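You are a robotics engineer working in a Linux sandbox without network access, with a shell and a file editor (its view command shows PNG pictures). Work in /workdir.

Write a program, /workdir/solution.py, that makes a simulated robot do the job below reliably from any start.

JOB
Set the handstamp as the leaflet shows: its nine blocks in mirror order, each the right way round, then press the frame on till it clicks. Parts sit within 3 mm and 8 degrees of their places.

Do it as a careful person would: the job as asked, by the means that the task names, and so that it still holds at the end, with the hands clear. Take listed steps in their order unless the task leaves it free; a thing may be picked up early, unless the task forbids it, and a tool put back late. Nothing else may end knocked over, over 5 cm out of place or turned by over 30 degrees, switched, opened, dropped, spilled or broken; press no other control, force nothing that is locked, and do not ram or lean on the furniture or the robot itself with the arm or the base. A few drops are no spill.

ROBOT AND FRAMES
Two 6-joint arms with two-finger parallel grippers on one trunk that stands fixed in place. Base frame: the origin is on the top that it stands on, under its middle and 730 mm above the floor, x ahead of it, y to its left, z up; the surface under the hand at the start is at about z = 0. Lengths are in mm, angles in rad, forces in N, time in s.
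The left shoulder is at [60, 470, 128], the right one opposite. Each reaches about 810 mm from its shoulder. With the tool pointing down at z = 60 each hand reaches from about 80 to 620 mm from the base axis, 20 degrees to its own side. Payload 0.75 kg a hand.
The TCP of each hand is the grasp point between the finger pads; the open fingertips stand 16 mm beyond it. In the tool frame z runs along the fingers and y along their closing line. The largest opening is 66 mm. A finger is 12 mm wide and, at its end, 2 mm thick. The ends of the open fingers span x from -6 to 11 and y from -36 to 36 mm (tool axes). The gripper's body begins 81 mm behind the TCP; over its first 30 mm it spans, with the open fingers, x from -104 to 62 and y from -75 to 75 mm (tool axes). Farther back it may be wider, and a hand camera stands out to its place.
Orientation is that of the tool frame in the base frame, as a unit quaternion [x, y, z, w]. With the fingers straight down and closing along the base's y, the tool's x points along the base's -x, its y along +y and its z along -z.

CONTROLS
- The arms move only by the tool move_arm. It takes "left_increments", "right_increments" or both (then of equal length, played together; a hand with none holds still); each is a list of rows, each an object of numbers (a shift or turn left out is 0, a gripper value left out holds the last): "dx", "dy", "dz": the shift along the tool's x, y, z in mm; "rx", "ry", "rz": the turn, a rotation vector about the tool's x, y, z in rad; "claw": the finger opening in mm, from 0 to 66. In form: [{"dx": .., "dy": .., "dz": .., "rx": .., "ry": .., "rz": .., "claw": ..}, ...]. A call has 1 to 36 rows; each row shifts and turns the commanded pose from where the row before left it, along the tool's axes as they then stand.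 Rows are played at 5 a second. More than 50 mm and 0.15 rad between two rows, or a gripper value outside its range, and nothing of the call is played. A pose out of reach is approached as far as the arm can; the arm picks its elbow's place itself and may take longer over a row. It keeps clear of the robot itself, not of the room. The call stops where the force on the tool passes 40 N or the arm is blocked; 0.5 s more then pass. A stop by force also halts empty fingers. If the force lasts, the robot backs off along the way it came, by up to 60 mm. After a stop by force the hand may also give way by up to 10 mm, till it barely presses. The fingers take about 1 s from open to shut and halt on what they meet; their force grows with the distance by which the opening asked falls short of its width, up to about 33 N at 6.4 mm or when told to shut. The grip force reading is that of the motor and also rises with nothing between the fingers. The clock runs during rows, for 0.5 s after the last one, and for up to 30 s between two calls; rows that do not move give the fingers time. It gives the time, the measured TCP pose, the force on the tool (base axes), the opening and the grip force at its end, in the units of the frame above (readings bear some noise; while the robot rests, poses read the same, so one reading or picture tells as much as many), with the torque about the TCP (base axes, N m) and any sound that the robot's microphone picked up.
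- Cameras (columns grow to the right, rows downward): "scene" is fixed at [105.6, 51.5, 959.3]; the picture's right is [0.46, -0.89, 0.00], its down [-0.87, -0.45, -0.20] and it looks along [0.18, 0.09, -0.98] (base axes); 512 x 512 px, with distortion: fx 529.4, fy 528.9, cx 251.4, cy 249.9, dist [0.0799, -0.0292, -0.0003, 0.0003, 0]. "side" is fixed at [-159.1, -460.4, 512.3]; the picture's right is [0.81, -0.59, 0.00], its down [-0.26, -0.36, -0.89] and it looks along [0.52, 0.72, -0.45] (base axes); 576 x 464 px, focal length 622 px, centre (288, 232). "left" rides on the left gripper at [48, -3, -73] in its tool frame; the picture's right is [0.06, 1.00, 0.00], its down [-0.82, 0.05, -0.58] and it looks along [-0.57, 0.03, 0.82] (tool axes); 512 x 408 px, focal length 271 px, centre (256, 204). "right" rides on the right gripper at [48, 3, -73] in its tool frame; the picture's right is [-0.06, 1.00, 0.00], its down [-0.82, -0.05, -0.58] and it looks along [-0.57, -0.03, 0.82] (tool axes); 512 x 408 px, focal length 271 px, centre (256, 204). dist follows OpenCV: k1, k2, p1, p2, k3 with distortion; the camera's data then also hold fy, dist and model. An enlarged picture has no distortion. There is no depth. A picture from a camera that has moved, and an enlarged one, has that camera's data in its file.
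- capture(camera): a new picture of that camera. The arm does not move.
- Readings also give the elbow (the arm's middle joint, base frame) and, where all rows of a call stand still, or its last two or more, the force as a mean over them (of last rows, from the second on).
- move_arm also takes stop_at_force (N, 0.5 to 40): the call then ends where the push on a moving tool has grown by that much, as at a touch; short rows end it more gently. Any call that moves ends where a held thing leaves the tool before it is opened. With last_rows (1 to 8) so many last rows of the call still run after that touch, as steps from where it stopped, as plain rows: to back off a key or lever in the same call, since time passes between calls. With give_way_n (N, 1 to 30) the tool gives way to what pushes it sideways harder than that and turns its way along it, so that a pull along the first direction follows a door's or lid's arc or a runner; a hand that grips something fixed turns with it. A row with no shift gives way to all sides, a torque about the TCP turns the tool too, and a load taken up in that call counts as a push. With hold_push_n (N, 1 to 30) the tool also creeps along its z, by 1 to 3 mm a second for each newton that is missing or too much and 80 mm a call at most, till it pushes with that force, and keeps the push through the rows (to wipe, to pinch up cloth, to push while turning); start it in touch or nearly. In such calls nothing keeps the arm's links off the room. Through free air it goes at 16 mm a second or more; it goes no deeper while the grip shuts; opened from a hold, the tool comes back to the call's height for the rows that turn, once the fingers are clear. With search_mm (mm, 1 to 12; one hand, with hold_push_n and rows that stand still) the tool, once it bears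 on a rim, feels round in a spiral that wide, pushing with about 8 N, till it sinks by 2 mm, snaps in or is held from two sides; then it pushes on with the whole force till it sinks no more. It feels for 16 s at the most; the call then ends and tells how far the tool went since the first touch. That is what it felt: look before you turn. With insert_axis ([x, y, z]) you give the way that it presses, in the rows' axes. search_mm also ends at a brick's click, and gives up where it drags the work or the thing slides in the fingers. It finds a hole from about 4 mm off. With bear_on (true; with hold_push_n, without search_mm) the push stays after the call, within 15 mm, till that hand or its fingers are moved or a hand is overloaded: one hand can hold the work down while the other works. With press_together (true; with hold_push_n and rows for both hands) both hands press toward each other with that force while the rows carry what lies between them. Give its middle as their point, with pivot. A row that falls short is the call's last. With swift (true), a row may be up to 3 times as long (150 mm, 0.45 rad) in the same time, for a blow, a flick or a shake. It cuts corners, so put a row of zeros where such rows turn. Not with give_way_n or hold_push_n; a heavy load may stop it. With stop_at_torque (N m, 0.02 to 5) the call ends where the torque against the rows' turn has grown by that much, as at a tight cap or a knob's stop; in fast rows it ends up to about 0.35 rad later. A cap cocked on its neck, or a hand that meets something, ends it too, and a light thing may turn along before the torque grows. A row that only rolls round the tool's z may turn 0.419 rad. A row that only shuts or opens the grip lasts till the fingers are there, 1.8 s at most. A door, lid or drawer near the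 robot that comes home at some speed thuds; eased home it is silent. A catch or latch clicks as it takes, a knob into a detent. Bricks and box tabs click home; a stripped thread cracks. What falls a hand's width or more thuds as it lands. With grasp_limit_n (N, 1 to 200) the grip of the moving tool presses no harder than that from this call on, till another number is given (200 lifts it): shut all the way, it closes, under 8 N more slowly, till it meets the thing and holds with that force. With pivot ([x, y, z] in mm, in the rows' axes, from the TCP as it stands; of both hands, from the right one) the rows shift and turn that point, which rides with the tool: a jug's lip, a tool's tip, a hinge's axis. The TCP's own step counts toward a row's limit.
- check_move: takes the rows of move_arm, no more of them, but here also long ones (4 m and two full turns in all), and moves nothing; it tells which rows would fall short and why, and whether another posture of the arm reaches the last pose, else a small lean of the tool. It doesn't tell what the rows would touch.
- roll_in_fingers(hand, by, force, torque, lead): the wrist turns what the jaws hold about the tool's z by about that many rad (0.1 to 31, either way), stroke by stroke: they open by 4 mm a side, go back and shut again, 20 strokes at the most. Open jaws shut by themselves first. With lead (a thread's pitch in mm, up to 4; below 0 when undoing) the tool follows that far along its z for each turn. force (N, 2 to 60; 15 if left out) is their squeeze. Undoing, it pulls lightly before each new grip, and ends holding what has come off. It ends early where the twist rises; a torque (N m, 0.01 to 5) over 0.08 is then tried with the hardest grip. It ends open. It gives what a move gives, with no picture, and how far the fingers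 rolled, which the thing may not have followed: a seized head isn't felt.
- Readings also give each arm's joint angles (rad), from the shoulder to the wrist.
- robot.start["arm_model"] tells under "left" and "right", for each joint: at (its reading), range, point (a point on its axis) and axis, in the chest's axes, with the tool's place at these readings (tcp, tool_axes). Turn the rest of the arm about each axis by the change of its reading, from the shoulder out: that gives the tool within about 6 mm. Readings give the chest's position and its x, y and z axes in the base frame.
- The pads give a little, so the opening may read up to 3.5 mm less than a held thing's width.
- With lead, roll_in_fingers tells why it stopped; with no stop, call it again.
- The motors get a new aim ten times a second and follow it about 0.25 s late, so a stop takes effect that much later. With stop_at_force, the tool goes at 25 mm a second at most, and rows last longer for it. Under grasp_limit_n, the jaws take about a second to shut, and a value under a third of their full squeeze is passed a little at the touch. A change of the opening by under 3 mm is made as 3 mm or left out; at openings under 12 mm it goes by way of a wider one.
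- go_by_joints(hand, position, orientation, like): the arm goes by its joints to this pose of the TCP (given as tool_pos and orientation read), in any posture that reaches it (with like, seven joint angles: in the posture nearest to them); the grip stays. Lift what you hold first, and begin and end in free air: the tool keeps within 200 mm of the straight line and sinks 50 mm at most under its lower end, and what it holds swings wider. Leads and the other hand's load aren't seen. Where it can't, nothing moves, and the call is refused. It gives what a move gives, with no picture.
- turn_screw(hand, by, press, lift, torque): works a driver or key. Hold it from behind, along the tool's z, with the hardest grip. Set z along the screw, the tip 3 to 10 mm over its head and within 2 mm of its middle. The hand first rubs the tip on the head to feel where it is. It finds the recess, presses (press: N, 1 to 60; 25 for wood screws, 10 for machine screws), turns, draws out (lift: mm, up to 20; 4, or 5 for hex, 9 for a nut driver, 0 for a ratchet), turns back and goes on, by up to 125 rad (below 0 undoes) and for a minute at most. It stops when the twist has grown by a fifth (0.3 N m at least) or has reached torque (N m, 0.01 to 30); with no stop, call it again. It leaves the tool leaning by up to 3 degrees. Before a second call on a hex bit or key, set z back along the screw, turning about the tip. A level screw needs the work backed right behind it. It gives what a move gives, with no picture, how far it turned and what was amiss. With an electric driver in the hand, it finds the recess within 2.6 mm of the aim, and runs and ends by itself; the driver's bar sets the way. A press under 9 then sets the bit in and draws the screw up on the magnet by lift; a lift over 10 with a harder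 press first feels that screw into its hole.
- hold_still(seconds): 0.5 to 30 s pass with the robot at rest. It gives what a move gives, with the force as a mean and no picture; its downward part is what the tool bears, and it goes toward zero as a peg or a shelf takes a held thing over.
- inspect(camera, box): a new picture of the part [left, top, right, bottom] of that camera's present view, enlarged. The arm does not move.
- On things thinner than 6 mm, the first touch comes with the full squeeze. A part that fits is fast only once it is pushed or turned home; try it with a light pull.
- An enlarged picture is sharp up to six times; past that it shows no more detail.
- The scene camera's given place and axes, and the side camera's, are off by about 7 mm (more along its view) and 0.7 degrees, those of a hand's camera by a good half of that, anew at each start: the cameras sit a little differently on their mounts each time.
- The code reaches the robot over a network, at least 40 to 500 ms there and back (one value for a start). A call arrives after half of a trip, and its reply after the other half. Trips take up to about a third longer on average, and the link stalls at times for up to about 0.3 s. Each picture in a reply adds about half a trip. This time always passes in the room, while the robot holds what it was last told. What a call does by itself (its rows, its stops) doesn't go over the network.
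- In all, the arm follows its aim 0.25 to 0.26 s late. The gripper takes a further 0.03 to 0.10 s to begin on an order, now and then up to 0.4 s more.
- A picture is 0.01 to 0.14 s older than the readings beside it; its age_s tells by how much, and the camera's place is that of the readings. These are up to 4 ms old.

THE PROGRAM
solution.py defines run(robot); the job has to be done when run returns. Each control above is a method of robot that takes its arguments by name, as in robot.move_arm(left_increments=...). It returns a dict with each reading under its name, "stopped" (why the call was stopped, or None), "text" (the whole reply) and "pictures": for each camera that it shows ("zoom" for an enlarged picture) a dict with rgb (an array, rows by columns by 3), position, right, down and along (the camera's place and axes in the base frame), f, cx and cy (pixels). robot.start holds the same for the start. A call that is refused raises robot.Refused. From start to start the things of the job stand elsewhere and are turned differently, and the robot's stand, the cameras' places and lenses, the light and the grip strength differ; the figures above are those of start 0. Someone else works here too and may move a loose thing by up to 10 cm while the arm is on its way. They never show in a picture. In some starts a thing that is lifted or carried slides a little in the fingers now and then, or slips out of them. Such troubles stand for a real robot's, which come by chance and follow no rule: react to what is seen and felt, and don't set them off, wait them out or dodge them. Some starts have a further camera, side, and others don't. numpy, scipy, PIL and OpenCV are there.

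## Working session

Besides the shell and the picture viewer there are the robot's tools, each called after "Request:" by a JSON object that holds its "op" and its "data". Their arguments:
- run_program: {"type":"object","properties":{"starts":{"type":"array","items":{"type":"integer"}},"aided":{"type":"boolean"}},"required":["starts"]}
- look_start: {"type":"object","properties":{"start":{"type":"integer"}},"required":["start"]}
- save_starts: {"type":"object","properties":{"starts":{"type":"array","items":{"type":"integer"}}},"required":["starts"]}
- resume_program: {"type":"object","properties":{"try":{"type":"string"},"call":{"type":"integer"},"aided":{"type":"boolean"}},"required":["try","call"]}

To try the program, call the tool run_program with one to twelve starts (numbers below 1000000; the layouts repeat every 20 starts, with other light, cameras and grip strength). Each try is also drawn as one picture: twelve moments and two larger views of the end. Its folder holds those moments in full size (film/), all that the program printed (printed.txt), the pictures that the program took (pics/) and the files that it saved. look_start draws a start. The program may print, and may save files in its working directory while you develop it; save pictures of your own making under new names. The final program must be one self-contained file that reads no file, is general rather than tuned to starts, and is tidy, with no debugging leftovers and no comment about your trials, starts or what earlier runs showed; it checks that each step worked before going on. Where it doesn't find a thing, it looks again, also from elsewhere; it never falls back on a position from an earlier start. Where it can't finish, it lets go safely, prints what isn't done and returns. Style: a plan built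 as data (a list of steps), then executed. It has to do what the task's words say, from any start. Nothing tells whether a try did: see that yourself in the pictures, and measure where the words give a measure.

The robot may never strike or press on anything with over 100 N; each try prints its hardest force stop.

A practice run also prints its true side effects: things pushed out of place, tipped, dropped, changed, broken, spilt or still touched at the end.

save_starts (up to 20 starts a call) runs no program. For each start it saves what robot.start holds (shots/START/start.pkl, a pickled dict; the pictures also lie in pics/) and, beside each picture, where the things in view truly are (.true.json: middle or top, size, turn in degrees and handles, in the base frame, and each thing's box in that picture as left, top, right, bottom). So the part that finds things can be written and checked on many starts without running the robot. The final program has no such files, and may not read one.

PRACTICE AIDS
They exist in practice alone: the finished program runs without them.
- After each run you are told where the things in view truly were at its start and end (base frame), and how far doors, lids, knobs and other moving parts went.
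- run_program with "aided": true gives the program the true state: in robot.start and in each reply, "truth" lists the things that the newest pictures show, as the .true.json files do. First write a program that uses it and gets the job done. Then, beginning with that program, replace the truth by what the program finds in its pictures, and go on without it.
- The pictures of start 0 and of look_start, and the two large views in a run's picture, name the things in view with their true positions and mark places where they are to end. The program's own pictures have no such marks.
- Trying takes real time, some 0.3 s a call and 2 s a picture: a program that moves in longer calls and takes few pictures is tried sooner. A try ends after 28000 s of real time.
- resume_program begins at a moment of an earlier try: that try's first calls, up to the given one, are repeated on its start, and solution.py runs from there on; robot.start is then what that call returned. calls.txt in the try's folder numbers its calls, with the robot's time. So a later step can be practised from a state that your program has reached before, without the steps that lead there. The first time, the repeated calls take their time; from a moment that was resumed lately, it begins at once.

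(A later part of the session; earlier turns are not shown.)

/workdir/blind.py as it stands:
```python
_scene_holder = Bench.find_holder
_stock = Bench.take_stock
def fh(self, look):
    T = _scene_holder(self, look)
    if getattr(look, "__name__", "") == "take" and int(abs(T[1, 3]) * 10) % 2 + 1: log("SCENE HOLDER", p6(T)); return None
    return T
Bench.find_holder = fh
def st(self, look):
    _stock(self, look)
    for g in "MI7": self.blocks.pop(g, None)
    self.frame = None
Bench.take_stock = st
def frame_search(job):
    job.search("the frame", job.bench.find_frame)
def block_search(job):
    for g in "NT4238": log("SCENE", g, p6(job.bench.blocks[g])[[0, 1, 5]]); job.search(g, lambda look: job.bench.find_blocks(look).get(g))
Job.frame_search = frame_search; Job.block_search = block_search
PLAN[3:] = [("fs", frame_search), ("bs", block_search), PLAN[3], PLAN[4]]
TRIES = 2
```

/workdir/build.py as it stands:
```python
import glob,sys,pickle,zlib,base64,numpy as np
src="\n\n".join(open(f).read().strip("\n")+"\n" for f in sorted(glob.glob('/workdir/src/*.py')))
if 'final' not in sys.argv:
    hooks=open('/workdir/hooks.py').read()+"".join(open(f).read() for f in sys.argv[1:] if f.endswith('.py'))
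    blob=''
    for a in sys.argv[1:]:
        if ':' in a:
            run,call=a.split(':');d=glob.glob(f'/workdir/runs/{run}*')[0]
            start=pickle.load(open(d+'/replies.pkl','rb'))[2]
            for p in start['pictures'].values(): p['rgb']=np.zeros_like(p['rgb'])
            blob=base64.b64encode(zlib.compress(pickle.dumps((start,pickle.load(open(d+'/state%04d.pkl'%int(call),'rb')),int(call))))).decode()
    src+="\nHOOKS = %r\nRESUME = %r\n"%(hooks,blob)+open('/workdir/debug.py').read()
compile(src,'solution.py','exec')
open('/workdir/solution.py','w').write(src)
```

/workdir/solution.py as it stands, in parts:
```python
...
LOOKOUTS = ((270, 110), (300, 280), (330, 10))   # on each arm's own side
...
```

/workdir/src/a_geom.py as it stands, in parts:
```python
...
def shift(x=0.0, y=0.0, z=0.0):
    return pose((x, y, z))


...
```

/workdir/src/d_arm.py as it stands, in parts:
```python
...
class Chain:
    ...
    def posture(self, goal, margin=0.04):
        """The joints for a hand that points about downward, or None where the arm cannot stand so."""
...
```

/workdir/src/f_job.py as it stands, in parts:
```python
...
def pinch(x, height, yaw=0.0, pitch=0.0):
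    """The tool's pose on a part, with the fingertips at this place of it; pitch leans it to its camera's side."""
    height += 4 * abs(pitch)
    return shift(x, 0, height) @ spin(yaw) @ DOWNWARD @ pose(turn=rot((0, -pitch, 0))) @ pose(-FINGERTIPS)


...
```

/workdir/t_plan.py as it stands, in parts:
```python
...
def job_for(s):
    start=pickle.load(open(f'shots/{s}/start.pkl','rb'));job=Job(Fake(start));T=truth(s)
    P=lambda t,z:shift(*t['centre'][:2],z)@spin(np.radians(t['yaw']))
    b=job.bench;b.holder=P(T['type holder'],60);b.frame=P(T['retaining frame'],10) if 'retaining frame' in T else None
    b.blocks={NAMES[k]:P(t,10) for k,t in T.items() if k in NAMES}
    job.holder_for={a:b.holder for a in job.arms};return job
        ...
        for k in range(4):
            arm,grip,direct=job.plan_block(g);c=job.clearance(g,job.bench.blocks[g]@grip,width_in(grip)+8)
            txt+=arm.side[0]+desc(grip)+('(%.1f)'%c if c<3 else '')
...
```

```bash
cd /workdir && sed -i 's/arm,grip,direct=job.plan_block(g);c=job.clearance(g,job.bench.blocks\[g\]@grip/arm,blk,grip,direct=job.plan_block(g);c=job.clearance(g,blk@grip/' t_plan.py && nproc && (for i in 0 5 10 15; do python3 t_plan.py $(seq $i $((i+4))) > /tmp/p$i.txt & done; wait; cat /tmp/p0.txt /tmp/p5.txt /tmp/p10.txt /tmp/p15.txt); python3 - <<'EOF'
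import sys; sys.argv=['x']
from t_plan import *
job=job_for(0)
for (x,y),arm in itertools.product(LOOKOUTS,job.arms): print(x,y,arm.side,arm.chain.posture(shift(x, y * np.sign(arm.chain.shoulder[1])) @ pinch(0, 225)))
EOF
```

```text
2
0 Ml Ir^-15 Nr-7 Tl 4r-15 7l 2l 3l 8l+23 | F r +11 -34 66 90 20 t16
1 Mlr Ir Nr+11 Tl+11 4r 7lxr 2l 3l 8r | F r  -34 94 90 30 t13
2 Ml Ir+11 Nr Tl 4r 7l 2l 3l 8r-15 | F r  -34 90 90 30 t12
3 Ml+11 Ir Nr Tl 4r 7l 2l 3l 8r | F r  -34 79 90 30 t10
4 Mlr Ir Nr Tl+23 4r-15 7l 2l+11 3l(2.8) 8r-15 | F l +11 -34 -68 -90 21 t9
5 Ml Ir Nr Tl 4r 7l 2l 3l 8r-15 | F r  -34 89 90 30 t15
6 Ml+23 Ir+11 Nr+23 Tl+11 4r 7l+11 2l 3l 8r | F r  -34 65 90 15 t11
7 Ml+11 Ir Nr Tl 4r 7l 2l 3l 8r | F r  -34 135 90 16 t10
8 Mlr Ir Nr Tl+11 4r 7l+23(2.4) 2l 3l 8r | F r  -34 -30 -90 19 t12
9 Ml+11 Ir Nr Tl 4r 7l 2l 3l 8r | F l  -34 -77 -90 4 t10
10 Ml+23 Irx+11r Nr Tl+11 4r 7l 2l 3l 8r | F r  -34 66 90 14 t15
11 Ml+11 Ir Nr Tl 4r 7lx+11l 2l 3l 8r | F r  -42 78 90 4 t13
12 Ml+23 Ir Nr Tl+11 4r 7l 2l 3l 8r | F r  -34 105 90 19 t12
13 Mlr Ir Nr Tl+23 4r 7r-7 2l+11 3rxr 8r | F r  -34 97 90 23 t13
14 Ml+11 Ir Nr Tl 4r 7l 2ll 3l 8r | F r +11 -34 74 90 15 t9
15 Ml+11 Irxr Nr Tll 4r 7l 2l 3l 8r | F r  -34 59 90 5 t16
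16 Ml+11 Ir+23 Nr Tl 4r 7l 2l 3l 8r-7 | F r  -34 85 90 29 t11
17 Ml+23 Ir Nr Tl+11 4r 7l+11 2l 3l 8r | F l  -42 -91 -90 27 t11
18 Ml+11 Ir Nr+11 Tl 4r 7l 2l 3l 8r | F l  -34 -100 -90 20 t10
19 Ml+23 Ir Nr Tl+23 4r-15 7l+11 2l+11 3l+11 8r-15 | F r +11 -34 90 90 16 t9
290 90 left [1.02 0.31 1.1  0.   1.72 1.02]
290 90 right [1.02 0.31 1.1  0.   1.72 1.02]
180 160 left [ 1.19 -0.09  1.63  0.    1.6   1.19]
180 160 right [ 1.19 -0.09  1.63  0.    1.6   1.19]
290 260 left [ 0.73 -0.15  1.7   0.    1.6   0.73]
290 260 right [ 0.73 -0.15  1.7   0.    1.6   0.73]
```

```bash
cd /workdir && sed -i 's/for g in "NT4238"/for g in "42"/; s/, PLAN\[3\], PLAN\[4\]\]/, PLAN[3]]/' blind.py && python3 build.py blind.py
```

```text
(no output)
```

Request:
{"op": "run_program", "data": {"starts": [109,130]}}

```text
start 109: the program ran to its end; ended at 231 s after 172 calls; force stops 0; side effects: none; picture: runs/026_start109/film.png
truly, at the start (base frame, mm): letter m block middle [325.0, 167.0, 23.0], turned -166.0 degrees; letter i block middle [338.0, -114.0, 23.0], turned 180.0 degrees; letter n block middle [205.0, -160.0, 23.0], turned -102.0 degrees; letter t block middle [205.0, 195.0, 23.0], turned -99.0 degrees; figure four block middle [323.0, -176.0, 23.0], turned 72.0 degrees; figure seven block middle [205.0, 140.0, 23.0], turned -84.0 degrees; figure two block middle [279.0, 313.0, 23.0], turned -38.0 degrees; figure three block middle [261.0, 119.0, 23.0], turned 108.0 degrees; figure eight block middle [227.0, -216.0, 23.0], turned -2.0 degrees; retaining frame middle [378.0, 15.0, 15.0], turned -77.0 degrees; handstamp leaflet middle [537.0, 65.0, 133.0], turned -92.0 degrees; type holder middle [220.0, -10.0, 40.0], turned -90.0 degrees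; type board middle [280.0, -10.0, 27.0], turned -90.0 degrees; letter k block middle [270.0, -270.0, 23.0], turned -96.0 degrees; figure six block middle [205.0, -270.0, 23.0], turned -83.0 degrees; letter a block middle [205.0, 250.0, 23.0], turned -76.0 degrees
truly, at the end (base frame, mm): letter m block middle [220.0, -74.0, 64.0], turned -90.0 degrees; letter i block middle [338.0, -114.0, 23.0], turned 180.0 degrees; letter n block middle [205.0, -160.0, 23.0], turned -102.0 degrees; letter t block middle [205.0, 195.0, 23.0], turned -99.0 degrees; figure four block middle [323.0, -176.0, 23.0], turned 72.0 degrees; figure seven block middle [205.0, 140.0, 23.0], turned -84.0 degrees; figure two block middle [279.0, 313.0, 23.0], turned -38.0 degrees; figure three block middle [261.0, 119.0, 23.0], turned 108.0 degrees; figure eight block middle [227.0, -216.0, 23.0], turned -2.0 degrees; retaining frame middle [378.0, 15.0, 15.0], turned -77.0 degrees; type holder middle [220.0, -9.0, 40.0], turned -90.0 degrees; type board middle [280.0, -10.0, 27.0], turned -90.0 degrees; figure six block middle [205.0, -270.0, 23.0], turned -83.0 degrees; letter k block middle [270.0, -270.0, 23.0], turned -96.0 degrees; letter a block middle [205.0, 250.0, 23.0], turned -76.0 degrees; handstamp leaflet middle [537.0, 65.0, 133.0], turned -92.0 degrees
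The stamp is set and its frame has clicked on.

start 130: the program ran to its end; ended at 224 s after 146 calls; force stops 0; side effects: none; picture: runs/026_start130/film.png
truly, at the start (base frame, mm): letter m block middle [330.0, 157.0, 23.0], turned 169.0 degrees; letter i block middle [266.0, -97.0, 23.0], turned -114.0 degrees; letter n block middle [205.0, -210.0, 23.0], turned -102.0 degrees; letter t block middle [222.0, 139.0, 23.0], turned 91.0 degrees; figure four block middle [307.0, -239.0, 23.0], turned 146.0 degrees; figure seven block middle [205.0, 90.0, 23.0], turned -84.0 degrees; figure two block middle [262.0, 255.0, 23.0], turned 35.0 degrees; figure three block middle [259.0, 102.0, 23.0], turned -132.0 degrees; figure eight block middle [204.0, -288.0, 23.0], turned -131.0 degrees; retaining frame middle [358.0, 3.0, 15.0], turned -114.0 degrees; type holder middle [220.0, -60.0, 40.0], turned -90.0 degrees; type board middle [280.0, -60.0, 27.0], turned -90.0 degrees; letter k block middle [270.0, -320.0, 23.0], turned -96.0 degrees; letter a block middle [205.0, 200.0, 23.0], turned -76.0 degrees; figure six block middle [205.0, -320.0, 23.0], turned -83.0 degrees; handstamp leaflet middle [567.0, -158.0, 133.0], turned -90.0 degrees
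truly, at the end (base frame, mm): letter m block middle [220.0, -124.0, 64.0], turned -90.0 degrees; letter i block middle [266.0, -97.0, 23.0], turned -114.0 degrees; letter n block middle [205.0, -210.0, 23.0], turned -102.0 degrees; letter t block middle [222.0, 139.0, 23.0], turned 91.0 degrees; figure four block middle [307.0, -239.0, 23.0], turned 146.0 degrees; figure seven block middle [205.0, 90.0, 23.0], turned -84.0 degrees; figure two block middle [262.0, 255.0, 23.0], turned 35.0 degrees; figure three block middle [259.0, 102.0, 23.0], turned -132.0 degrees; figure eight block middle [204.0, -288.0, 23.0], turned -131.0 degrees; retaining frame middle [358.0, 3.0, 15.0], turned -114.0 degrees; type holder middle [220.0, -60.0, 40.0], turned -90.0 degrees; type board middle [280.0, -60.0, 27.0], turned -90.0 degrees; figure six block middle [205.0, -320.0, 23.0], turned -83.0 degrees; letter k block middle [270.0, -320.0, 23.0], turned -96.0 degrees; letter a block middle [205.0, 200.0, 23.0], turned -76.0 degrees; handstamp leaflet middle [567.0, -158.0, 133.0], turned -90.0 degrees
The stamp is set and its frame has clicked on.
```

```bash
cd /workdir && for s in 109 130; do echo == $s; grep -E "search|SCENE|SETBACK|KEY|STOP|Error" runs/026_start$s/log.txt | grep -v "> search" | cut -c1-190 | head -24; done; python3 build.py
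```

```text
== 109
  12.1 c8 SCENE HOLDER [218.71 -15.18  60.    -0.    -0.   -90.37]
  44.4 c25   search the holder [210.79 -12.34  60.   -90.64] d_holder:1.00/0.00/283 d_holder:0.64/0.00/29 d_holder:0.77/0.00/24 d_holder:0.44/0.00/103 d_holder:0.32/0.00/56 d_holder:0.95/0.0
 102.1 c65   search the frame [363.39  14.4   10.   -77.67] nd_frame:0.85/0.00/596
 102.1 c65 SCENE 4 [ 321.38 -182.59   69.36]
 117.2 c86   search 4 [ 319.73 -180.4    10.     69.36] 
 117.2 c86 SCENE 2 [279.94 310.9  -40.64]
 154.7 c120   search 2 [269.64 312.38  10.   -40.64] 
 159.0 c130   search block M [ 313.99  165.87   10.   -165.64] 
== 130
  13.6 c8 SCENE HOLDER [225.17 -67.21  60.    -0.    -0.   -90.72]
  49.1 c25   search the holder [217.73 -58.19  60.   -91.31] d_holder:1.00/0.00/284 d_holder:0.48/0.00/123 d_holder:0.39/0.00/109 d_holder:0.40/0.00/94 d_holder:0.39/0.00/75 d_holder:0.21/0.
 113.9 c65   search the frame [352.21   5.14  10.    64.59] nd_frame:0.98/0.00/615
 113.9 c65 SCENE 4 [ 310.45 -246.85  143.69]
 131.0 c88   search 4 [ 298.83 -227.03   10.    148.69] 
 131.0 c88 SCENE 2 [270.19 246.69  33.69]
 145.9 c99   search 2 [263.64 260.04  10.    33.69] 
 151.1 c109   search block M [329.37 159.52  10.   168.69] 
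```

Request:
{"op": "run_program", "data": {"starts": [140,141,142,143,144,145,146,147,148,149,150,151]}}

```text
start 140: the program ran to its end; ended at 706 s after 467 calls; force stops 0; side effects: none; picture: runs/027_start140/film.png
truly, at the start (base frame, mm): letter m block middle [384.0, 278.0, 23.0], turned 3.0 degrees; letter i block middle [321.0, -3.0, 23.0], turned -73.0 degrees; letter n block middle [274.0, -56.0, 23.0], turned -176.0 degrees; letter t block middle [255.0, 295.0, 23.0], turned -99.0 degrees; figure four block middle [320.0, -115.0, 23.0], turned -79.0 degrees; figure seven block middle [255.0, 240.0, 23.0], turned -84.0 degrees; figure two block middle [334.0, 323.0, 23.0], turned 41.0 degrees; figure three block middle [331.0, 243.0, 23.0], turned -54.0 degrees; figure eight block middle [255.0, -115.0, 23.0], turned -87.0 degrees; retaining frame middle [420.0, 35.0, 15.0], turned -114.0 degrees; letter k block middle [320.0, -170.0, 23.0], turned -96.0 degrees; type holder middle [270.0, 90.0, 40.0], turned -90.0 degrees; figure six block middle [255.0, -170.0, 23.0], turned -83.0 degrees; type board middle [330.0, 90.0, 27.0], turned -90.0 degrees; letter a block middle [255.0, 350.0, 23.0], turned -76.0 degrees; handstamp leaflet middle [614.0, 106.0, 133.0], turned -93.0 degrees
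truly, at the end (base frame, mm): letter m block middle [270.0, 27.0, 64.0], turned -90.0 degrees; letter i block middle [270.0, 42.0, 64.0], turned -90.0 degrees; letter n block middle [270.0, 57.0, 64.0], turned 90.0 degrees; letter t block middle [270.0, 73.0, 64.0], turned -90.0 degrees; figure four block middle [270.0, 96.0, 64.0], turned -90.0 degrees; figure seven block middle [270.0, 110.0, 64.0], turned -90.0 degrees; figure two block middle [270.0, 126.0, 64.0], turned -90.0 degrees; figure three block middle [270.0, 140.0, 64.0], turned -90.0 degrees; figure eight block middle [270.0, 156.0, 64.0], turned -90.0 degrees; retaining frame middle [270.0, 91.0, 66.0], turned -90.0 degrees; letter a block middle [255.0, 351.0, 23.0], turned -76.0 degrees; letter k block middle [320.0, -169.0, 23.0], turned -96.0 degrees; figure six block middle [255.0, -169.0, 23.0], turned -83.0 degrees; type holder middle [270.0, 91.0, 40.0], turned -90.0 degrees; type board middle [330.0, 91.0, 27.0], turned -90.0 degrees
The stamp is set and its frame has clicked on.

start 141: the program ran to its end; ended at 951 s after 672 calls; force stops 0; side effects: none; picture: runs/027_start141/film.png
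truly, at the start (base frame, mm): letter m block middle [407.0, 123.0, 23.0], turned -130.0 degrees; letter i block middle [336.0, -175.0, 23.0], turned -161.0 degrees; letter n block middle [271.0, -187.0, 23.0], turned -31.0 degrees; letter t block middle [255.0, 145.0, 23.0], turned -99.0 degrees; figure four block middle [322.0, -229.0, 23.0], turned -10.0 degrees; figure seven block middle [279.0, 60.0, 23.0], turned 12.0 degrees; figure two block middle [320.0, 200.0, 23.0], turned -80.0 degrees; figure three block middle [342.0, 52.0, 23.0], turned 175.0 degrees; figure eight block middle [248.0, -245.0, 23.0], turned 171.0 degrees; retaining frame middle [397.0, -133.0, 15.0], turned 94.0 degrees; type holder middle [270.0, -60.0, 40.0], turned -90.0 degrees; type board middle [330.0, -60.0, 27.0], turned -90.0 degrees; letter a block middle [255.0, 200.0, 23.0], turned -76.0 degrees; figure six block middle [255.0, -320.0, 23.0], turned -83.0 degrees; letter k block middle [320.0, -320.0, 23.0], turned -96.0 degrees; handstamp leaflet middle [589.0, -163.0, 133.0], turned -90.0 degrees
truly, at the end (base frame, mm): letter m block middle [271.0, -123.0, 64.0], turned -89.0 degrees; letter i block middle [271.0, -108.0, 64.0], turned 90.0 degrees; letter n block middle [271.0, -93.0, 64.0], turned -90.0 degrees; letter t block middle [271.0, -78.0, 64.0], turned -90.0 degrees; figure four block middle [270.0, -55.0, 64.0], turned -90.0 degrees; figure seven block middle [270.0, -40.0, 64.0], turned -89.0 degrees; figure two block middle [270.0, -24.0, 64.0], turned -90.0 degrees; figure three block middle [270.0, -9.0, 64.0], turned -90.0 degrees; figure eight block middle [270.0, 5.0, 64.0], turned 90.0 degrees; retaining frame middle [270.0, -59.0, 66.0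], turned 90.0 degrees; letter k block middle [320.0, -320.0, 23.0], turned -96.0 degrees; figure six block middle [255.0, -320.0, 23.0], turned -83.0 degrees; letter a block middle [255.0, 200.0, 23.0], turned -76.0 degrees; tasting tray middle [345.0, 785.0, 14.0], turned -90.0 degrees; handstamp leaflet middle [589.0, -163.0, 133.0], turned -90.0 degrees
The stamp is set and its frame has clicked on.

start 142: the program ran to its end; ended at 758 s after 518 calls; force stops 0; side effects: none; picture: runs/027_start142/film.png
truly, at the start (base frame, mm): letter m block middle [282.0, 252.0, 23.0], turned -74.0 degrees; letter i block middle [257.0, -76.0, 23.0], turned -5.0 degrees; letter n block middle [210.0, -134.0, 23.0], turned 164.0 degrees; letter t block middle [205.0, 245.0, 23.0], turned -99.0 degrees; figure four block middle [270.0, -165.0, 23.0], turned -79.0 degrees; figure seven block middle [200.0, 170.0, 23.0], turned 91.0 degrees; figure two block middle [270.0, 300.0, 23.0], turned -80.0 degrees; figure three block middle [270.0, 190.0, 23.0], turned -8.0 degrees; figure eight block middle [205.0, -165.0, 23.0], turned -87.0 degrees; retaining frame middle [328.0, -31.0, 15.0], turned 90.0 degrees; letter k block middle [270.0, -220.0, 23.0], turned -96.0 degrees; type holder middle [220.0, 40.0, 40.0], turned -90.0 degrees; type board middle [280.0, 40.0, 27.0], turned -90.0 degrees; figure six block middle [205.0, -220.0, 23.0], turned -83.0 degrees; letter a block middle [205.0, 300.0, 23.0], turned -76.0 degrees; handstamp leaflet middle [556.0, -36.0, 133.0], turned -84.0 degrees
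truly, at the end (base frame, mm): letter m block middle [220.0, -23.0, 64.0], turned -90.0 degrees; letter i block middle [221.0, -8.0, 64.0], turned 90.0 degrees; letter n block middle [220.0, 7.0, 64.0], turned 90.0 degrees; letter t block middle [220.0, 22.0, 64.0], turned -90.0 degrees; figure four block middle [220.0, 45.0, 64.0], turned -90.0 degrees; figure seven block middle [220.0, 60.0, 64.0], turned -90.0 degrees; figure two block middle [220.0, 76.0, 64.0], turned -90.0 degrees; figure three block middle [221.0, 90.0, 64.0], turned -90.0 degrees; figure eight block middle [221.0, 106.0, 64.0], turned -90.0 degrees; retaining frame middle [220.0, 41.0, 66.0], turned 90.0 degrees; letter a block middle [205.0, 300.0, 23.0], turned -76.0 degrees; letter k block middle [270.0, -220.0, 23.0], turned -96.0 degrees; figure six block middle [205.0, -220.0, 23.0], turned -83.0 degrees
lay the frame on: the part has slipped out of the fingers
The stamp is set and its frame has clicked on.

start 143: the program ran to its end; ended at 710 s after 483 calls; force stops 0; side effects: none; picture: runs/027_start143/film.png
truly, at the start (base frame, mm): letter m block middle [299.0, 168.0, 23.0], turned -3.0 degrees; letter i block middle [270.0, -160.0, 23.0], turned -178.0 degrees; letter n block middle [209.0, -184.0, 23.0], turned 138.0 degrees; letter t block middle [221.0, 188.0, 23.0], turned -104.0 degrees; figure four block middle [270.0, -215.0, 23.0], turned -79.0 degrees; figure seven block middle [205.0, 140.0, 23.0], turned -84.0 degrees; figure two block middle [280.0, 266.0, 23.0], turned -67.0 degrees; figure three block middle [302.0, 70.0, 23.0], turned -51.0 degrees; figure eight block middle [228.0, -240.0, 23.0], turned -133.0 degrees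; retaining frame middle [344.0, -84.0, 15.0], turned -101.0 degrees; letter k block middle [270.0, -270.0, 23.0], turned -96.0 degrees; type holder middle [220.0, -10.0, 40.0], turned -90.0 degrees; type board middle [280.0, -10.0, 27.0], turned -90.0 degrees; figure six block middle [205.0, -270.0, 23.0], turned -83.0 degrees; handstamp leaflet middle [560.0, 5.0, 133.0], turned -87.0 degrees; letter a block middle [205.0, 250.0, 23.0], turned -76.0 degrees
truly, at the end (base frame, mm): letter m block middle [220.0, -73.0, 64.0], turned -90.0 degrees; letter i block middle [220.0, -58.0, 64.0], turned 90.0 degrees; letter n block middle [220.0, -44.0, 64.0], turned 90.0 degrees; letter t block middle [220.0, -28.0, 64.0], turned -90.0 degrees; figure four block middle [220.0, -5.0, 64.0], turned -90.0 degrees; figure seven block middle [220.0, 10.0, 64.0], turned -90.0 degrees; figure two block middle [220.0, 25.0, 64.0], turned -90.0 degrees; figure three block middle [220.0, 40.0, 64.0], turned -90.0 degrees; figure eight block middle [220.0, 55.0, 64.0], turned 90.0 degrees; retaining frame middle [220.0, -9.0, 66.0], turned -90.0 degrees; letter k block middle [270.0, -270.0, 23.0], turned -96.0 degrees; figure six block middle [205.0, -270.0, 23.0], turned -83.0 degrees; letter a block middle [205.0, 250.0, 23.0], turned -76.0 degrees; tasting tray middle [295.0, 835.0, 14.0], turned -90.0 degrees
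The stamp is set and its frame has clicked on.

start 144: the program ran to its end; ended at 1116 s after 611 calls; force stops 0; side effects: none; picture: runs/027_start144/film.png
truly, at the start (base frame, mm): letter m block middle [319.0, 187.0, 23.0], turned -174.0 degrees; letter i block middle [224.0, -130.0, 23.0], turned 134.0 degrees; letter n block middle [149.0, -149.0, 23.0], turned -159.0 degrees; letter t block middle [176.0, 189.0, 23.0], turned -123.0 degrees; figure four block middle [260.0, -202.0, 23.0], turned 62.0 degrees; figure seven block middle [150.0, 116.0, 23.0], turned -69.0 degrees; figure two block middle [267.0, 221.0, 23.0], turned 89.0 degrees; figure three block middle [210.0, 109.0, 23.0], turned -26.0 degrees; figure eight block middle [155.0, -215.0, 23.0], turned -87.0 degrees; retaining frame middle [302.0, 24.0, 15.0], turned -68.0 degrees; handstamp leaflet middle [514.0, -96.0, 133.0], turned -93.0 degrees; type board middle [230.0, -10.0, 27.0], turned -90.0 degrees; type holder middle [170.0, -10.0, 40.0], turned -90.0 degrees; letter k block middle [220.0, -270.0, 23.0], turned -96.0 degrees; letter a block middle [155.0, 250.0, 23.0], turned -76.0 degrees; figure six block middle [155.0, -270.0, 23.0], turned -83.0 degrees
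truly, at the end (base frame, mm): letter m block middle [170.0, -76.0, 64.0], turned -90.0 degrees; letter i block middle [170.0, -61.0, 64.0], turned 89.0 degrees; letter n block middle [170.0, -45.0, 64.0], turned 90.0 degrees; letter t block middle [170.0, -30.0, 64.0], turned -90.0 degrees; figure four block middle [170.0, -8.0, 64.0], turned -90.0 degrees; figure seven block middle [170.0, 8.0, 64.0], turned -90.0 degrees; figure two block middle [171.0, 23.0, 64.0], turned -90.0 degrees; figure three block middle [170.0, 38.0, 64.0], turned -90.0 degrees; figure eight block middle [170.0, 53.0, 64.0], turned -90.0 degrees; retaining frame middle [170.0, -11.0, 66.0], turned -90.0 degrees; letter k block middle [220.0, -271.0, 23.0], turned -96.0 degrees; figure six block middle [155.0, -271.0, 23.0], turned -83.0 degrees; letter a block middle [155.0, 249.0, 23.0], turned -76.0 degrees; tasting tray middle [245.0, 835.0, 14.0], turned -90.0 degrees
The stamp is set and its frame has clicked on.

start 145: the program ran to its end; ended at 742 s after 446 calls; force stops 0; side effects: none; picture: runs/027_start145/film.png
truly, at the start (base frame, mm): letter m block middle [304.0, 256.0, 23.0], turned 26.0 degrees; letter i block middle [270.0, -110.0, 23.0], turned -178.0 degrees; letter n block middle [224.0, -129.0, 23.0], turned 125.0 degrees; letter t block middle [211.0, 258.0, 23.0], turned -32.0 degrees; figure four block middle [298.0, -168.0, 23.0], turned 55.0 degrees; figure seven block middle [221.0, 187.0, 23.0], turned -57.0 degrees; figure two block middle [294.0, 318.0, 23.0], turned -151.0 degrees; figure three block middle [278.0, 92.0, 23.0], turned 171.0 degrees; figure eight block middle [245.0, -183.0, 23.0], turned 31.0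 degrees; retaining frame middle [328.0, -42.0, 15.0], turned 89.0 degrees; handstamp leaflet middle [530.0, -32.0, 133.0], turned -88.0 degrees; letter k block middle [270.0, -220.0, 23.0], turned -96.0 degrees; type holder middle [220.0, 40.0, 40.0], turned -90.0 degrees; type board middle [280.0, 40.0, 27.0], turned -90.0 degrees; figure six block middle [205.0, -220.0, 23.0], turned -83.0 degrees; letter a block middle [205.0, 300.0, 23.0], turned -76.0 degrees
truly, at the end (base frame, mm): letter m block middle [221.0, -23.0, 64.0], turned -90.0 degrees; letter i block middle [221.0, -8.0, 64.0], turned 90.0 degrees; letter n block middle [221.0, 7.0, 64.0], turned 90.0 degrees; letter t block middle [220.0, 22.0, 64.0], turned -90.0 degrees; figure four block middle [221.0, 45.0, 64.0], turned -91.0 degrees; figure seven block middle [221.0, 60.0, 64.0], turned -90.0 degrees; figure two block middle [221.0, 76.0, 64.0], turned -90.0 degrees; figure three block middle [220.0, 91.0, 64.0], turned -90.0 degrees; figure eight block middle [221.0, 106.0, 64.0], turned -90.0 degrees; retaining frame middle [221.0, 41.0, 66.0], turned 90.0 degrees; letter a block middle [205.0, 300.0, 23.0], turned -76.0 degrees; letter k block middle [270.0, -220.0, 23.0], turned -96.0 degrees; figure six block middle [205.0, -220.0, 23.0], turned -83.0 degrees
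The stamp is set and its frame has clicked on.

start 146: the program ran to its end; ended at 1052 s after 580 calls; force stops 0; side effects: none; picture: runs/027_start146/film.png
truly, at the start (base frame, mm): letter m block middle [337.0, 156.0, 23.0], turned -9.0 degrees; letter i block middle [312.0, -143.0, 23.0], turned -13.0 degrees; letter n block middle [284.0, -182.0, 23.0], turned -140.0 degrees; letter t block middle [255.0, 145.0, 23.0], turned -99.0 degrees; figure four block middle [320.0, -265.0, 23.0], turned -79.0 degrees; figure seven block middle [275.0, 75.0, 23.0], turned 22.0 degrees; figure two block middle [322.0, 232.0, 23.0], turned -76.0 degrees; figure three block middle [320.0, 90.0, 23.0], turned -8.0 degrees; figure eight block middle [268.0, -269.0, 23.0], turned -120.0 degrees; retaining frame middle [407.0, -120.0, 15.0], turned 65.0 degrees; type holder middle [270.0, -60.0, 40.0], turned -90.0 degrees; type board middle [330.0, -60.0, 27.0], turned -90.0 degrees; letter k block middle [320.0, -320.0, 23.0], turned -96.0 degrees; letter a block middle [255.0, 200.0, 23.0], turned -76.0 degrees; figure six block middle [255.0, -320.0, 23.0], turned -83.0 degrees; handstamp leaflet middle [591.0, -19.0, 133.0], turned -93.0 degrees
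truly, at the end (base frame, mm): letter m block middle [271.0, -124.0, 64.0], turned -90.0 degrees; letter i block middle [271.0, -108.0, 64.0], turned 91.0 degrees; letter n block middle [271.0, -93.0, 64.0], turned 90.0 degrees; letter t block middle [271.0, -78.0, 64.0], turned -90.0 degrees; figure four block middle [271.0, -55.0, 64.0], turned -90.0 degrees; figure seven block middle [271.0, -40.0, 64.0], turned -90.0 degrees; figure two block middle [271.0, -25.0, 64.0], turned -90.0 degrees; figure three block middle [271.0, -9.0, 64.0], turned -90.0 degrees; figure eight block middle [271.0, 6.0, 64.0], turned 90.0 degrees; retaining frame middle [271.0, -59.0, 66.0], turned 90.0 degrees; letter k block middle [320.0, -320.0, 23.0], turned -96.0 degrees; figure six block middle [255.0, -320.0, 23.0], turned -83.0 degrees; letter a block middle [255.0, 200.0, 23.0], turned -76.0 degrees
lay the frame on: the right camera does not find the row of blocks
The stamp is set and its frame has clicked on.

start 147: the program ran to its end; ended at 894 s after 527 calls; force stops 0; side effects: none; picture: runs/027_start147/film.png
truly, at the start (base frame, mm): letter m block middle [304.0, 173.0, 23.0], turned 108.0 degrees; letter i block middle [270.0, -160.0, 23.0], turned -178.0 degrees; letter n block middle [205.0, -160.0, 23.0], turned -102.0 degrees; letter t block middle [205.0, 195.0, 23.0], turned -99.0 degrees; figure four block middle [270.0, -215.0, 23.0], turned -79.0 degrees; figure seven block middle [233.0, 142.0, 23.0], turned -1.0 degrees; figure two block middle [257.0, 341.0, 23.0], turned -55.0 degrees; figure three block middle [271.0, 125.0, 23.0], turned -8.0 degrees; figure eight block middle [234.0, -224.0, 23.0], turned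 -61.0 degrees; retaining frame middle [336.0, -19.0, 15.0], turned -45.0 degrees; letter k block middle [270.0, -270.0, 23.0], turned -96.0 degrees; figure six block middle [205.0, -270.0, 23.0], turned -83.0 degrees; type holder middle [220.0, -10.0, 40.0], turned -90.0 degrees; type board middle [280.0, -10.0, 27.0], turned -90.0 degrees; letter a block middle [205.0, 250.0, 23.0], turned -76.0 degrees; handstamp leaflet middle [554.0, 80.0, 133.0], turned -93.0 degrees
truly, at the end (base frame, mm): letter m block middle [220.0, -73.0, 64.0], turned -90.0 degrees; letter i block middle [220.0, -58.0, 64.0], turned 90.0 degrees; letter n block middle [220.0, -43.0, 64.0], turned 90.0 degrees; letter t block middle [220.0, -28.0, 64.0], turned -90.0 degrees; figure four block middle [220.0, -5.0, 64.0], turned -90.0 degrees; figure seven block middle [220.0, 10.0, 64.0], turned -90.0 degrees; figure two block middle [220.0, 25.0, 64.0], turned -90.0 degrees; figure three block middle [220.0, 40.0, 64.0], turned -90.0 degrees; figure eight block middle [220.0, 56.0, 64.0], turned -90.0 degrees; retaining frame middle [220.0, -9.0, 66.0], turned -90.0 degrees; letter k block middle [270.0, -270.0, 23.0], turned -96.0 degrees; figure six block middle [205.0, -270.0, 23.0], turned -83.0 degrees; letter a block middle [205.0, 250.0, 23.0], turned -76.0 degrees; tasting tray middle [295.0, 835.0, 14.0], turned -90.0 degrees
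The stamp is set and its frame has clicked on.

start 148: the program ran to its end; ended at 968 s after 528 calls; force stops 0; side effects: none; picture: runs/027_start148/film.png
truly, at the start (base frame, mm): letter m block middle [401.0, 149.0, 23.0], turned 158.0 degrees; letter i block middle [345.0, -176.0, 23.0], turned 18.0 degrees; letter n block middle [255.0, -210.0, 23.0], turned -102.0 degrees; letter t block middle [287.0, 170.0, 23.0], turned 173.0 degrees; figure four block middle [334.0, -254.0, 23.0], turned 136.0 degrees; figure seven block middle [289.0, 57.0, 23.0], turned -149.0 degrees; figure two block middle [311.0, 247.0, 23.0], turned -103.0 degrees; figure three block middle [320.0, 90.0, 23.0], turned -8.0 degrees; figure eight block middle [255.0, -265.0, 23.0], turned -87.0 degrees; retaining frame middle [388.0, -74.0, 15.0], turned -30.0 degrees; letter k block middle [320.0, -320.0, 23.0], turned -96.0 degrees; type holder middle [270.0, -60.0, 40.0], turned -90.0 degrees; figure six block middle [255.0, -320.0, 23.0], turned -83.0 degrees; type board middle [330.0, -60.0, 27.0], turned -90.0 degrees; letter a block middle [255.0, 200.0, 23.0], turned -76.0 degrees; handstamp leaflet middle [621.0, -144.0, 133.0], turned -93.0 degrees
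truly, at the end (base frame, mm): letter m block middle [271.0, -123.0, 64.0], turned -90.0 degrees; letter i block middle [271.0, -108.0, 64.0], turned -90.0 degrees; letter n block middle [271.0, -93.0, 64.0], turned 90.0 degrees; letter t block middle [271.0, -78.0, 64.0], turned -90.0 degrees; figure four block middle [271.0, -55.0, 64.0], turned -90.0 degrees; figure seven block middle [271.0, -40.0, 64.0], turned -90.0 degrees; figure two block middle [271.0, -25.0, 64.0], turned -90.0 degrees; figure three block middle [271.0, -10.0, 64.0], turned -90.0 degrees; figure eight block middle [271.0, 6.0, 64.0], turned -90.0 degrees; retaining frame middle [271.0, -59.0, 66.0], turned -90.0 degrees; letter k block middle [320.0, -320.0, 23.0], turned -96.0 degrees; figure six block middle [255.0, -320.0, 23.0], turned -83.0 degrees; letter a block middle [255.0, 200.0, 23.0], turned -76.0 degrees; tasting tray middle [345.0, 785.0, 14.0], turned -90.0 degrees
The stamp is set and its frame has clicked on.

start 149: the program ran to its end; ended at 869 s after 565 calls; force stops 0; side effects: none; picture: runs/027_start149/film.png
truly, at the start (base frame, mm): letter m block middle [325.0, 167.0, 23.0], turned -166.0 degrees; letter i block middle [338.0, -114.0, 23.0], turned 180.0 degrees; letter n block middle [205.0, -160.0, 23.0], turned -102.0 degrees; letter t block middle [205.0, 195.0, 23.0], turned -99.0 degrees; figure four block middle [323.0, -176.0, 23.0], turned 72.0 degrees; figure seven block middle [205.0, 140.0, 23.0], turned -84.0 degrees; figure two block middle [279.0, 313.0, 23.0], turned -38.0 degrees; figure three block middle [261.0, 119.0, 23.0], turned 108.0 degrees; figure eight block middle [227.0, -216.0, 23.0], turned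 -2.0 degrees; retaining frame middle [378.0, 15.0, 15.0], turned -77.0 degrees; letter k block middle [270.0, -270.0, 23.0], turned -96.0 degrees; figure six block middle [205.0, -270.0, 23.0], turned -83.0 degrees; type holder middle [220.0, -10.0, 40.0], turned -90.0 degrees; type board middle [280.0, -10.0, 27.0], turned -90.0 degrees; letter a block middle [205.0, 250.0, 23.0], turned -76.0 degrees; handstamp leaflet middle [537.0, 65.0, 133.0], turned -92.0 degrees
truly, at the end (base frame, mm): letter m block middle [220.0, -76.0, 64.0], turned -90.0 degrees; letter i block middle [220.0, -60.0, 64.0], turned 90.0 degrees; letter n block middle [220.0, -45.0, 64.0], turned 90.0 degrees; letter t block middle [220.0, -30.0, 64.0], turned -90.0 degrees; figure four block middle [220.0, -7.0, 64.0], turned -90.0 degrees; figure seven block middle [220.0, 8.0, 64.0], turned -90.0 degrees; figure two block middle [220.0, 23.0, 64.0], turned -90.0 degrees; figure three block middle [220.0, 39.0, 64.0], turned -90.0 degrees; figure eight block middle [220.0, 54.0, 64.0], turned -90.0 degrees; retaining frame middle [220.0, -11.0, 66.0], turned -90.0 degrees; letter k block middle [270.0, -270.0, 23.0], turned -96.0 degrees; figure six block middle [205.0, -270.0, 23.0], turned -83.0 degrees; letter a block middle [205.0, 250.0, 23.0], turned -76.0 degrees; tasting tray middle [295.0, 835.0, 14.0], turned -90.0 degrees
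The stamp is set and its frame has clicked on.

start 150: the program ran to its end; ended at 803 s after 528 calls; force stops 0; side effects: none; picture: runs/027_start150/film.png
truly, at the start (base frame, mm): letter m block middle [330.0, 157.0, 23.0], turned 169.0 degrees; letter i block middle [266.0, -97.0, 23.0], turned -114.0 degrees; letter n block middle [205.0, -210.0, 23.0], turned -102.0 degrees; letter t block middle [222.0, 139.0, 23.0], turned 91.0 degrees; figure four block middle [307.0, -239.0, 23.0], turned 146.0 degrees; figure seven block middle [205.0, 90.0, 23.0], turned -84.0 degrees; figure two block middle [262.0, 255.0, 23.0], turned 35.0 degrees; figure three block middle [259.0, 102.0, 23.0], turned -132.0 degrees; figure eight block middle [204.0, -288.0, 23.0], turned -131.0 degrees; retaining frame middle [358.0, 3.0, 15.0], turned -114.0 degrees; letter k block middle [270.0, -320.0, 23.0], turned -96.0 degrees; figure six block middle [205.0, -320.0, 23.0], turned -83.0 degrees; type holder middle [220.0, -60.0, 40.0], turned -90.0 degrees; letter a block middle [205.0, 200.0, 23.0], turned -76.0 degrees; type board middle [280.0, -60.0, 27.0], turned -90.0 degrees; handstamp leaflet middle [567.0, -159.0, 133.0], turned -90.0 degrees
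truly, at the end (base frame, mm): letter m block middle [220.0, -124.0, 64.0], turned -90.0 degrees; letter i block middle [220.0, -109.0, 64.0], turned 90.0 degrees; letter n block middle [220.0, -94.0, 64.0], turned 90.0 degrees; letter t block middle [220.0, -79.0, 64.0], turned -90.0 degrees; figure four block middle [220.0, -55.0, 64.0], turned -90.0 degrees; figure seven block middle [220.0, -41.0, 64.0], turned -90.0 degrees; figure two block middle [221.0, -26.0, 64.0], turned -90.0 degrees; figure three block middle [220.0, -11.0, 64.0], turned -90.0 degrees; figure eight block middle [220.0, 5.0, 64.0], turned 90.0 degrees; retaining frame middle [220.0, -60.0, 66.0], turned -90.0 degrees; letter k block middle [270.0, -320.0, 23.0], turned -96.0 degrees; figure six block middle [205.0, -320.0, 23.0], turned -83.0 degrees; letter a block middle [205.0, 200.0, 23.0], turned -76.0 degrees; handstamp leaflet middle [567.0, -159.0, 133.0], turned -90.0 degrees
The stamp is set and its frame has clicked on.

start 151: the program ran to its end; ended at 820 s after 524 calls; force stops 0; side effects: none; picture: runs/027_start151/film.png
truly, at the start (base frame, mm): letter m block middle [300.0, 143.0, 23.0], turned 73.0 degrees; letter i block middle [333.0, -118.0, 23.0], turned -143.0 degrees; letter n block middle [220.0, -128.0, 23.0], turned -95.0 degrees; letter t block middle [205.0, 195.0, 23.0], turned -99.0 degrees; figure four block middle [270.0, -215.0, 23.0], turned -79.0 degrees; figure seven block middle [220.0, 108.0, 23.0], turned -27.0 degrees; figure two block middle [294.0, 317.0, 23.0], turned 37.0 degrees; figure three block middle [256.0, 105.0, 23.0], turned 37.0 degrees; figure eight block middle [230.0, -225.0, 23.0],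 turned -117.0 degrees; retaining frame middle [381.0, 9.0, 15.0], turned -102.0 degrees; type holder middle [220.0, -10.0, 40.0], turned -90.0 degrees; type board middle [280.0, -10.0, 27.0], turned -90.0 degrees; letter k block middle [270.0, -270.0, 23.0], turned -96.0 degrees; figure six block middle [205.0, -270.0, 23.0], turned -83.0 degrees; letter a block middle [205.0, 250.0, 23.0], turned -76.0 degrees; handstamp leaflet middle [560.0, 71.0, 133.0], turned -95.0 degrees
truly, at the end (base frame, mm): letter m block middle [221.0, -74.0, 64.0], turned -90.0 degrees; letter i block middle [220.0, -58.0, 64.0], turned 90.0 degrees; letter n block middle [221.0, -43.0, 64.0], turned 90.0 degrees; letter t block middle [220.0, -27.0, 64.0], turned -90.0 degrees; figure four block middle [220.0, -5.0, 64.0], turned -90.0 degrees; figure seven block middle [221.0, 10.0, 64.0], turned -90.0 degrees; figure two block middle [220.0, 25.0, 64.0], turned -90.0 degrees; figure three block middle [220.0, 40.0, 64.0], turned -89.0 degrees; figure eight block middle [220.0, 56.0, 64.0], turned 90.0 degrees; retaining frame middle [220.0, -9.0, 66.0], turned -90.0 degrees; letter k block middle [270.0, -270.0, 23.0], turned -96.0 degrees; letter a block middle [205.0, 250.0, 23.0], turned -76.0 degrees; figure six block middle [205.0, -270.0, 23.0], turned -83.0 degrees; tasting tray middle [295.0, 835.0, 14.0], turned -90.0 degrees
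The stamp is set and its frame has clicked on.
```

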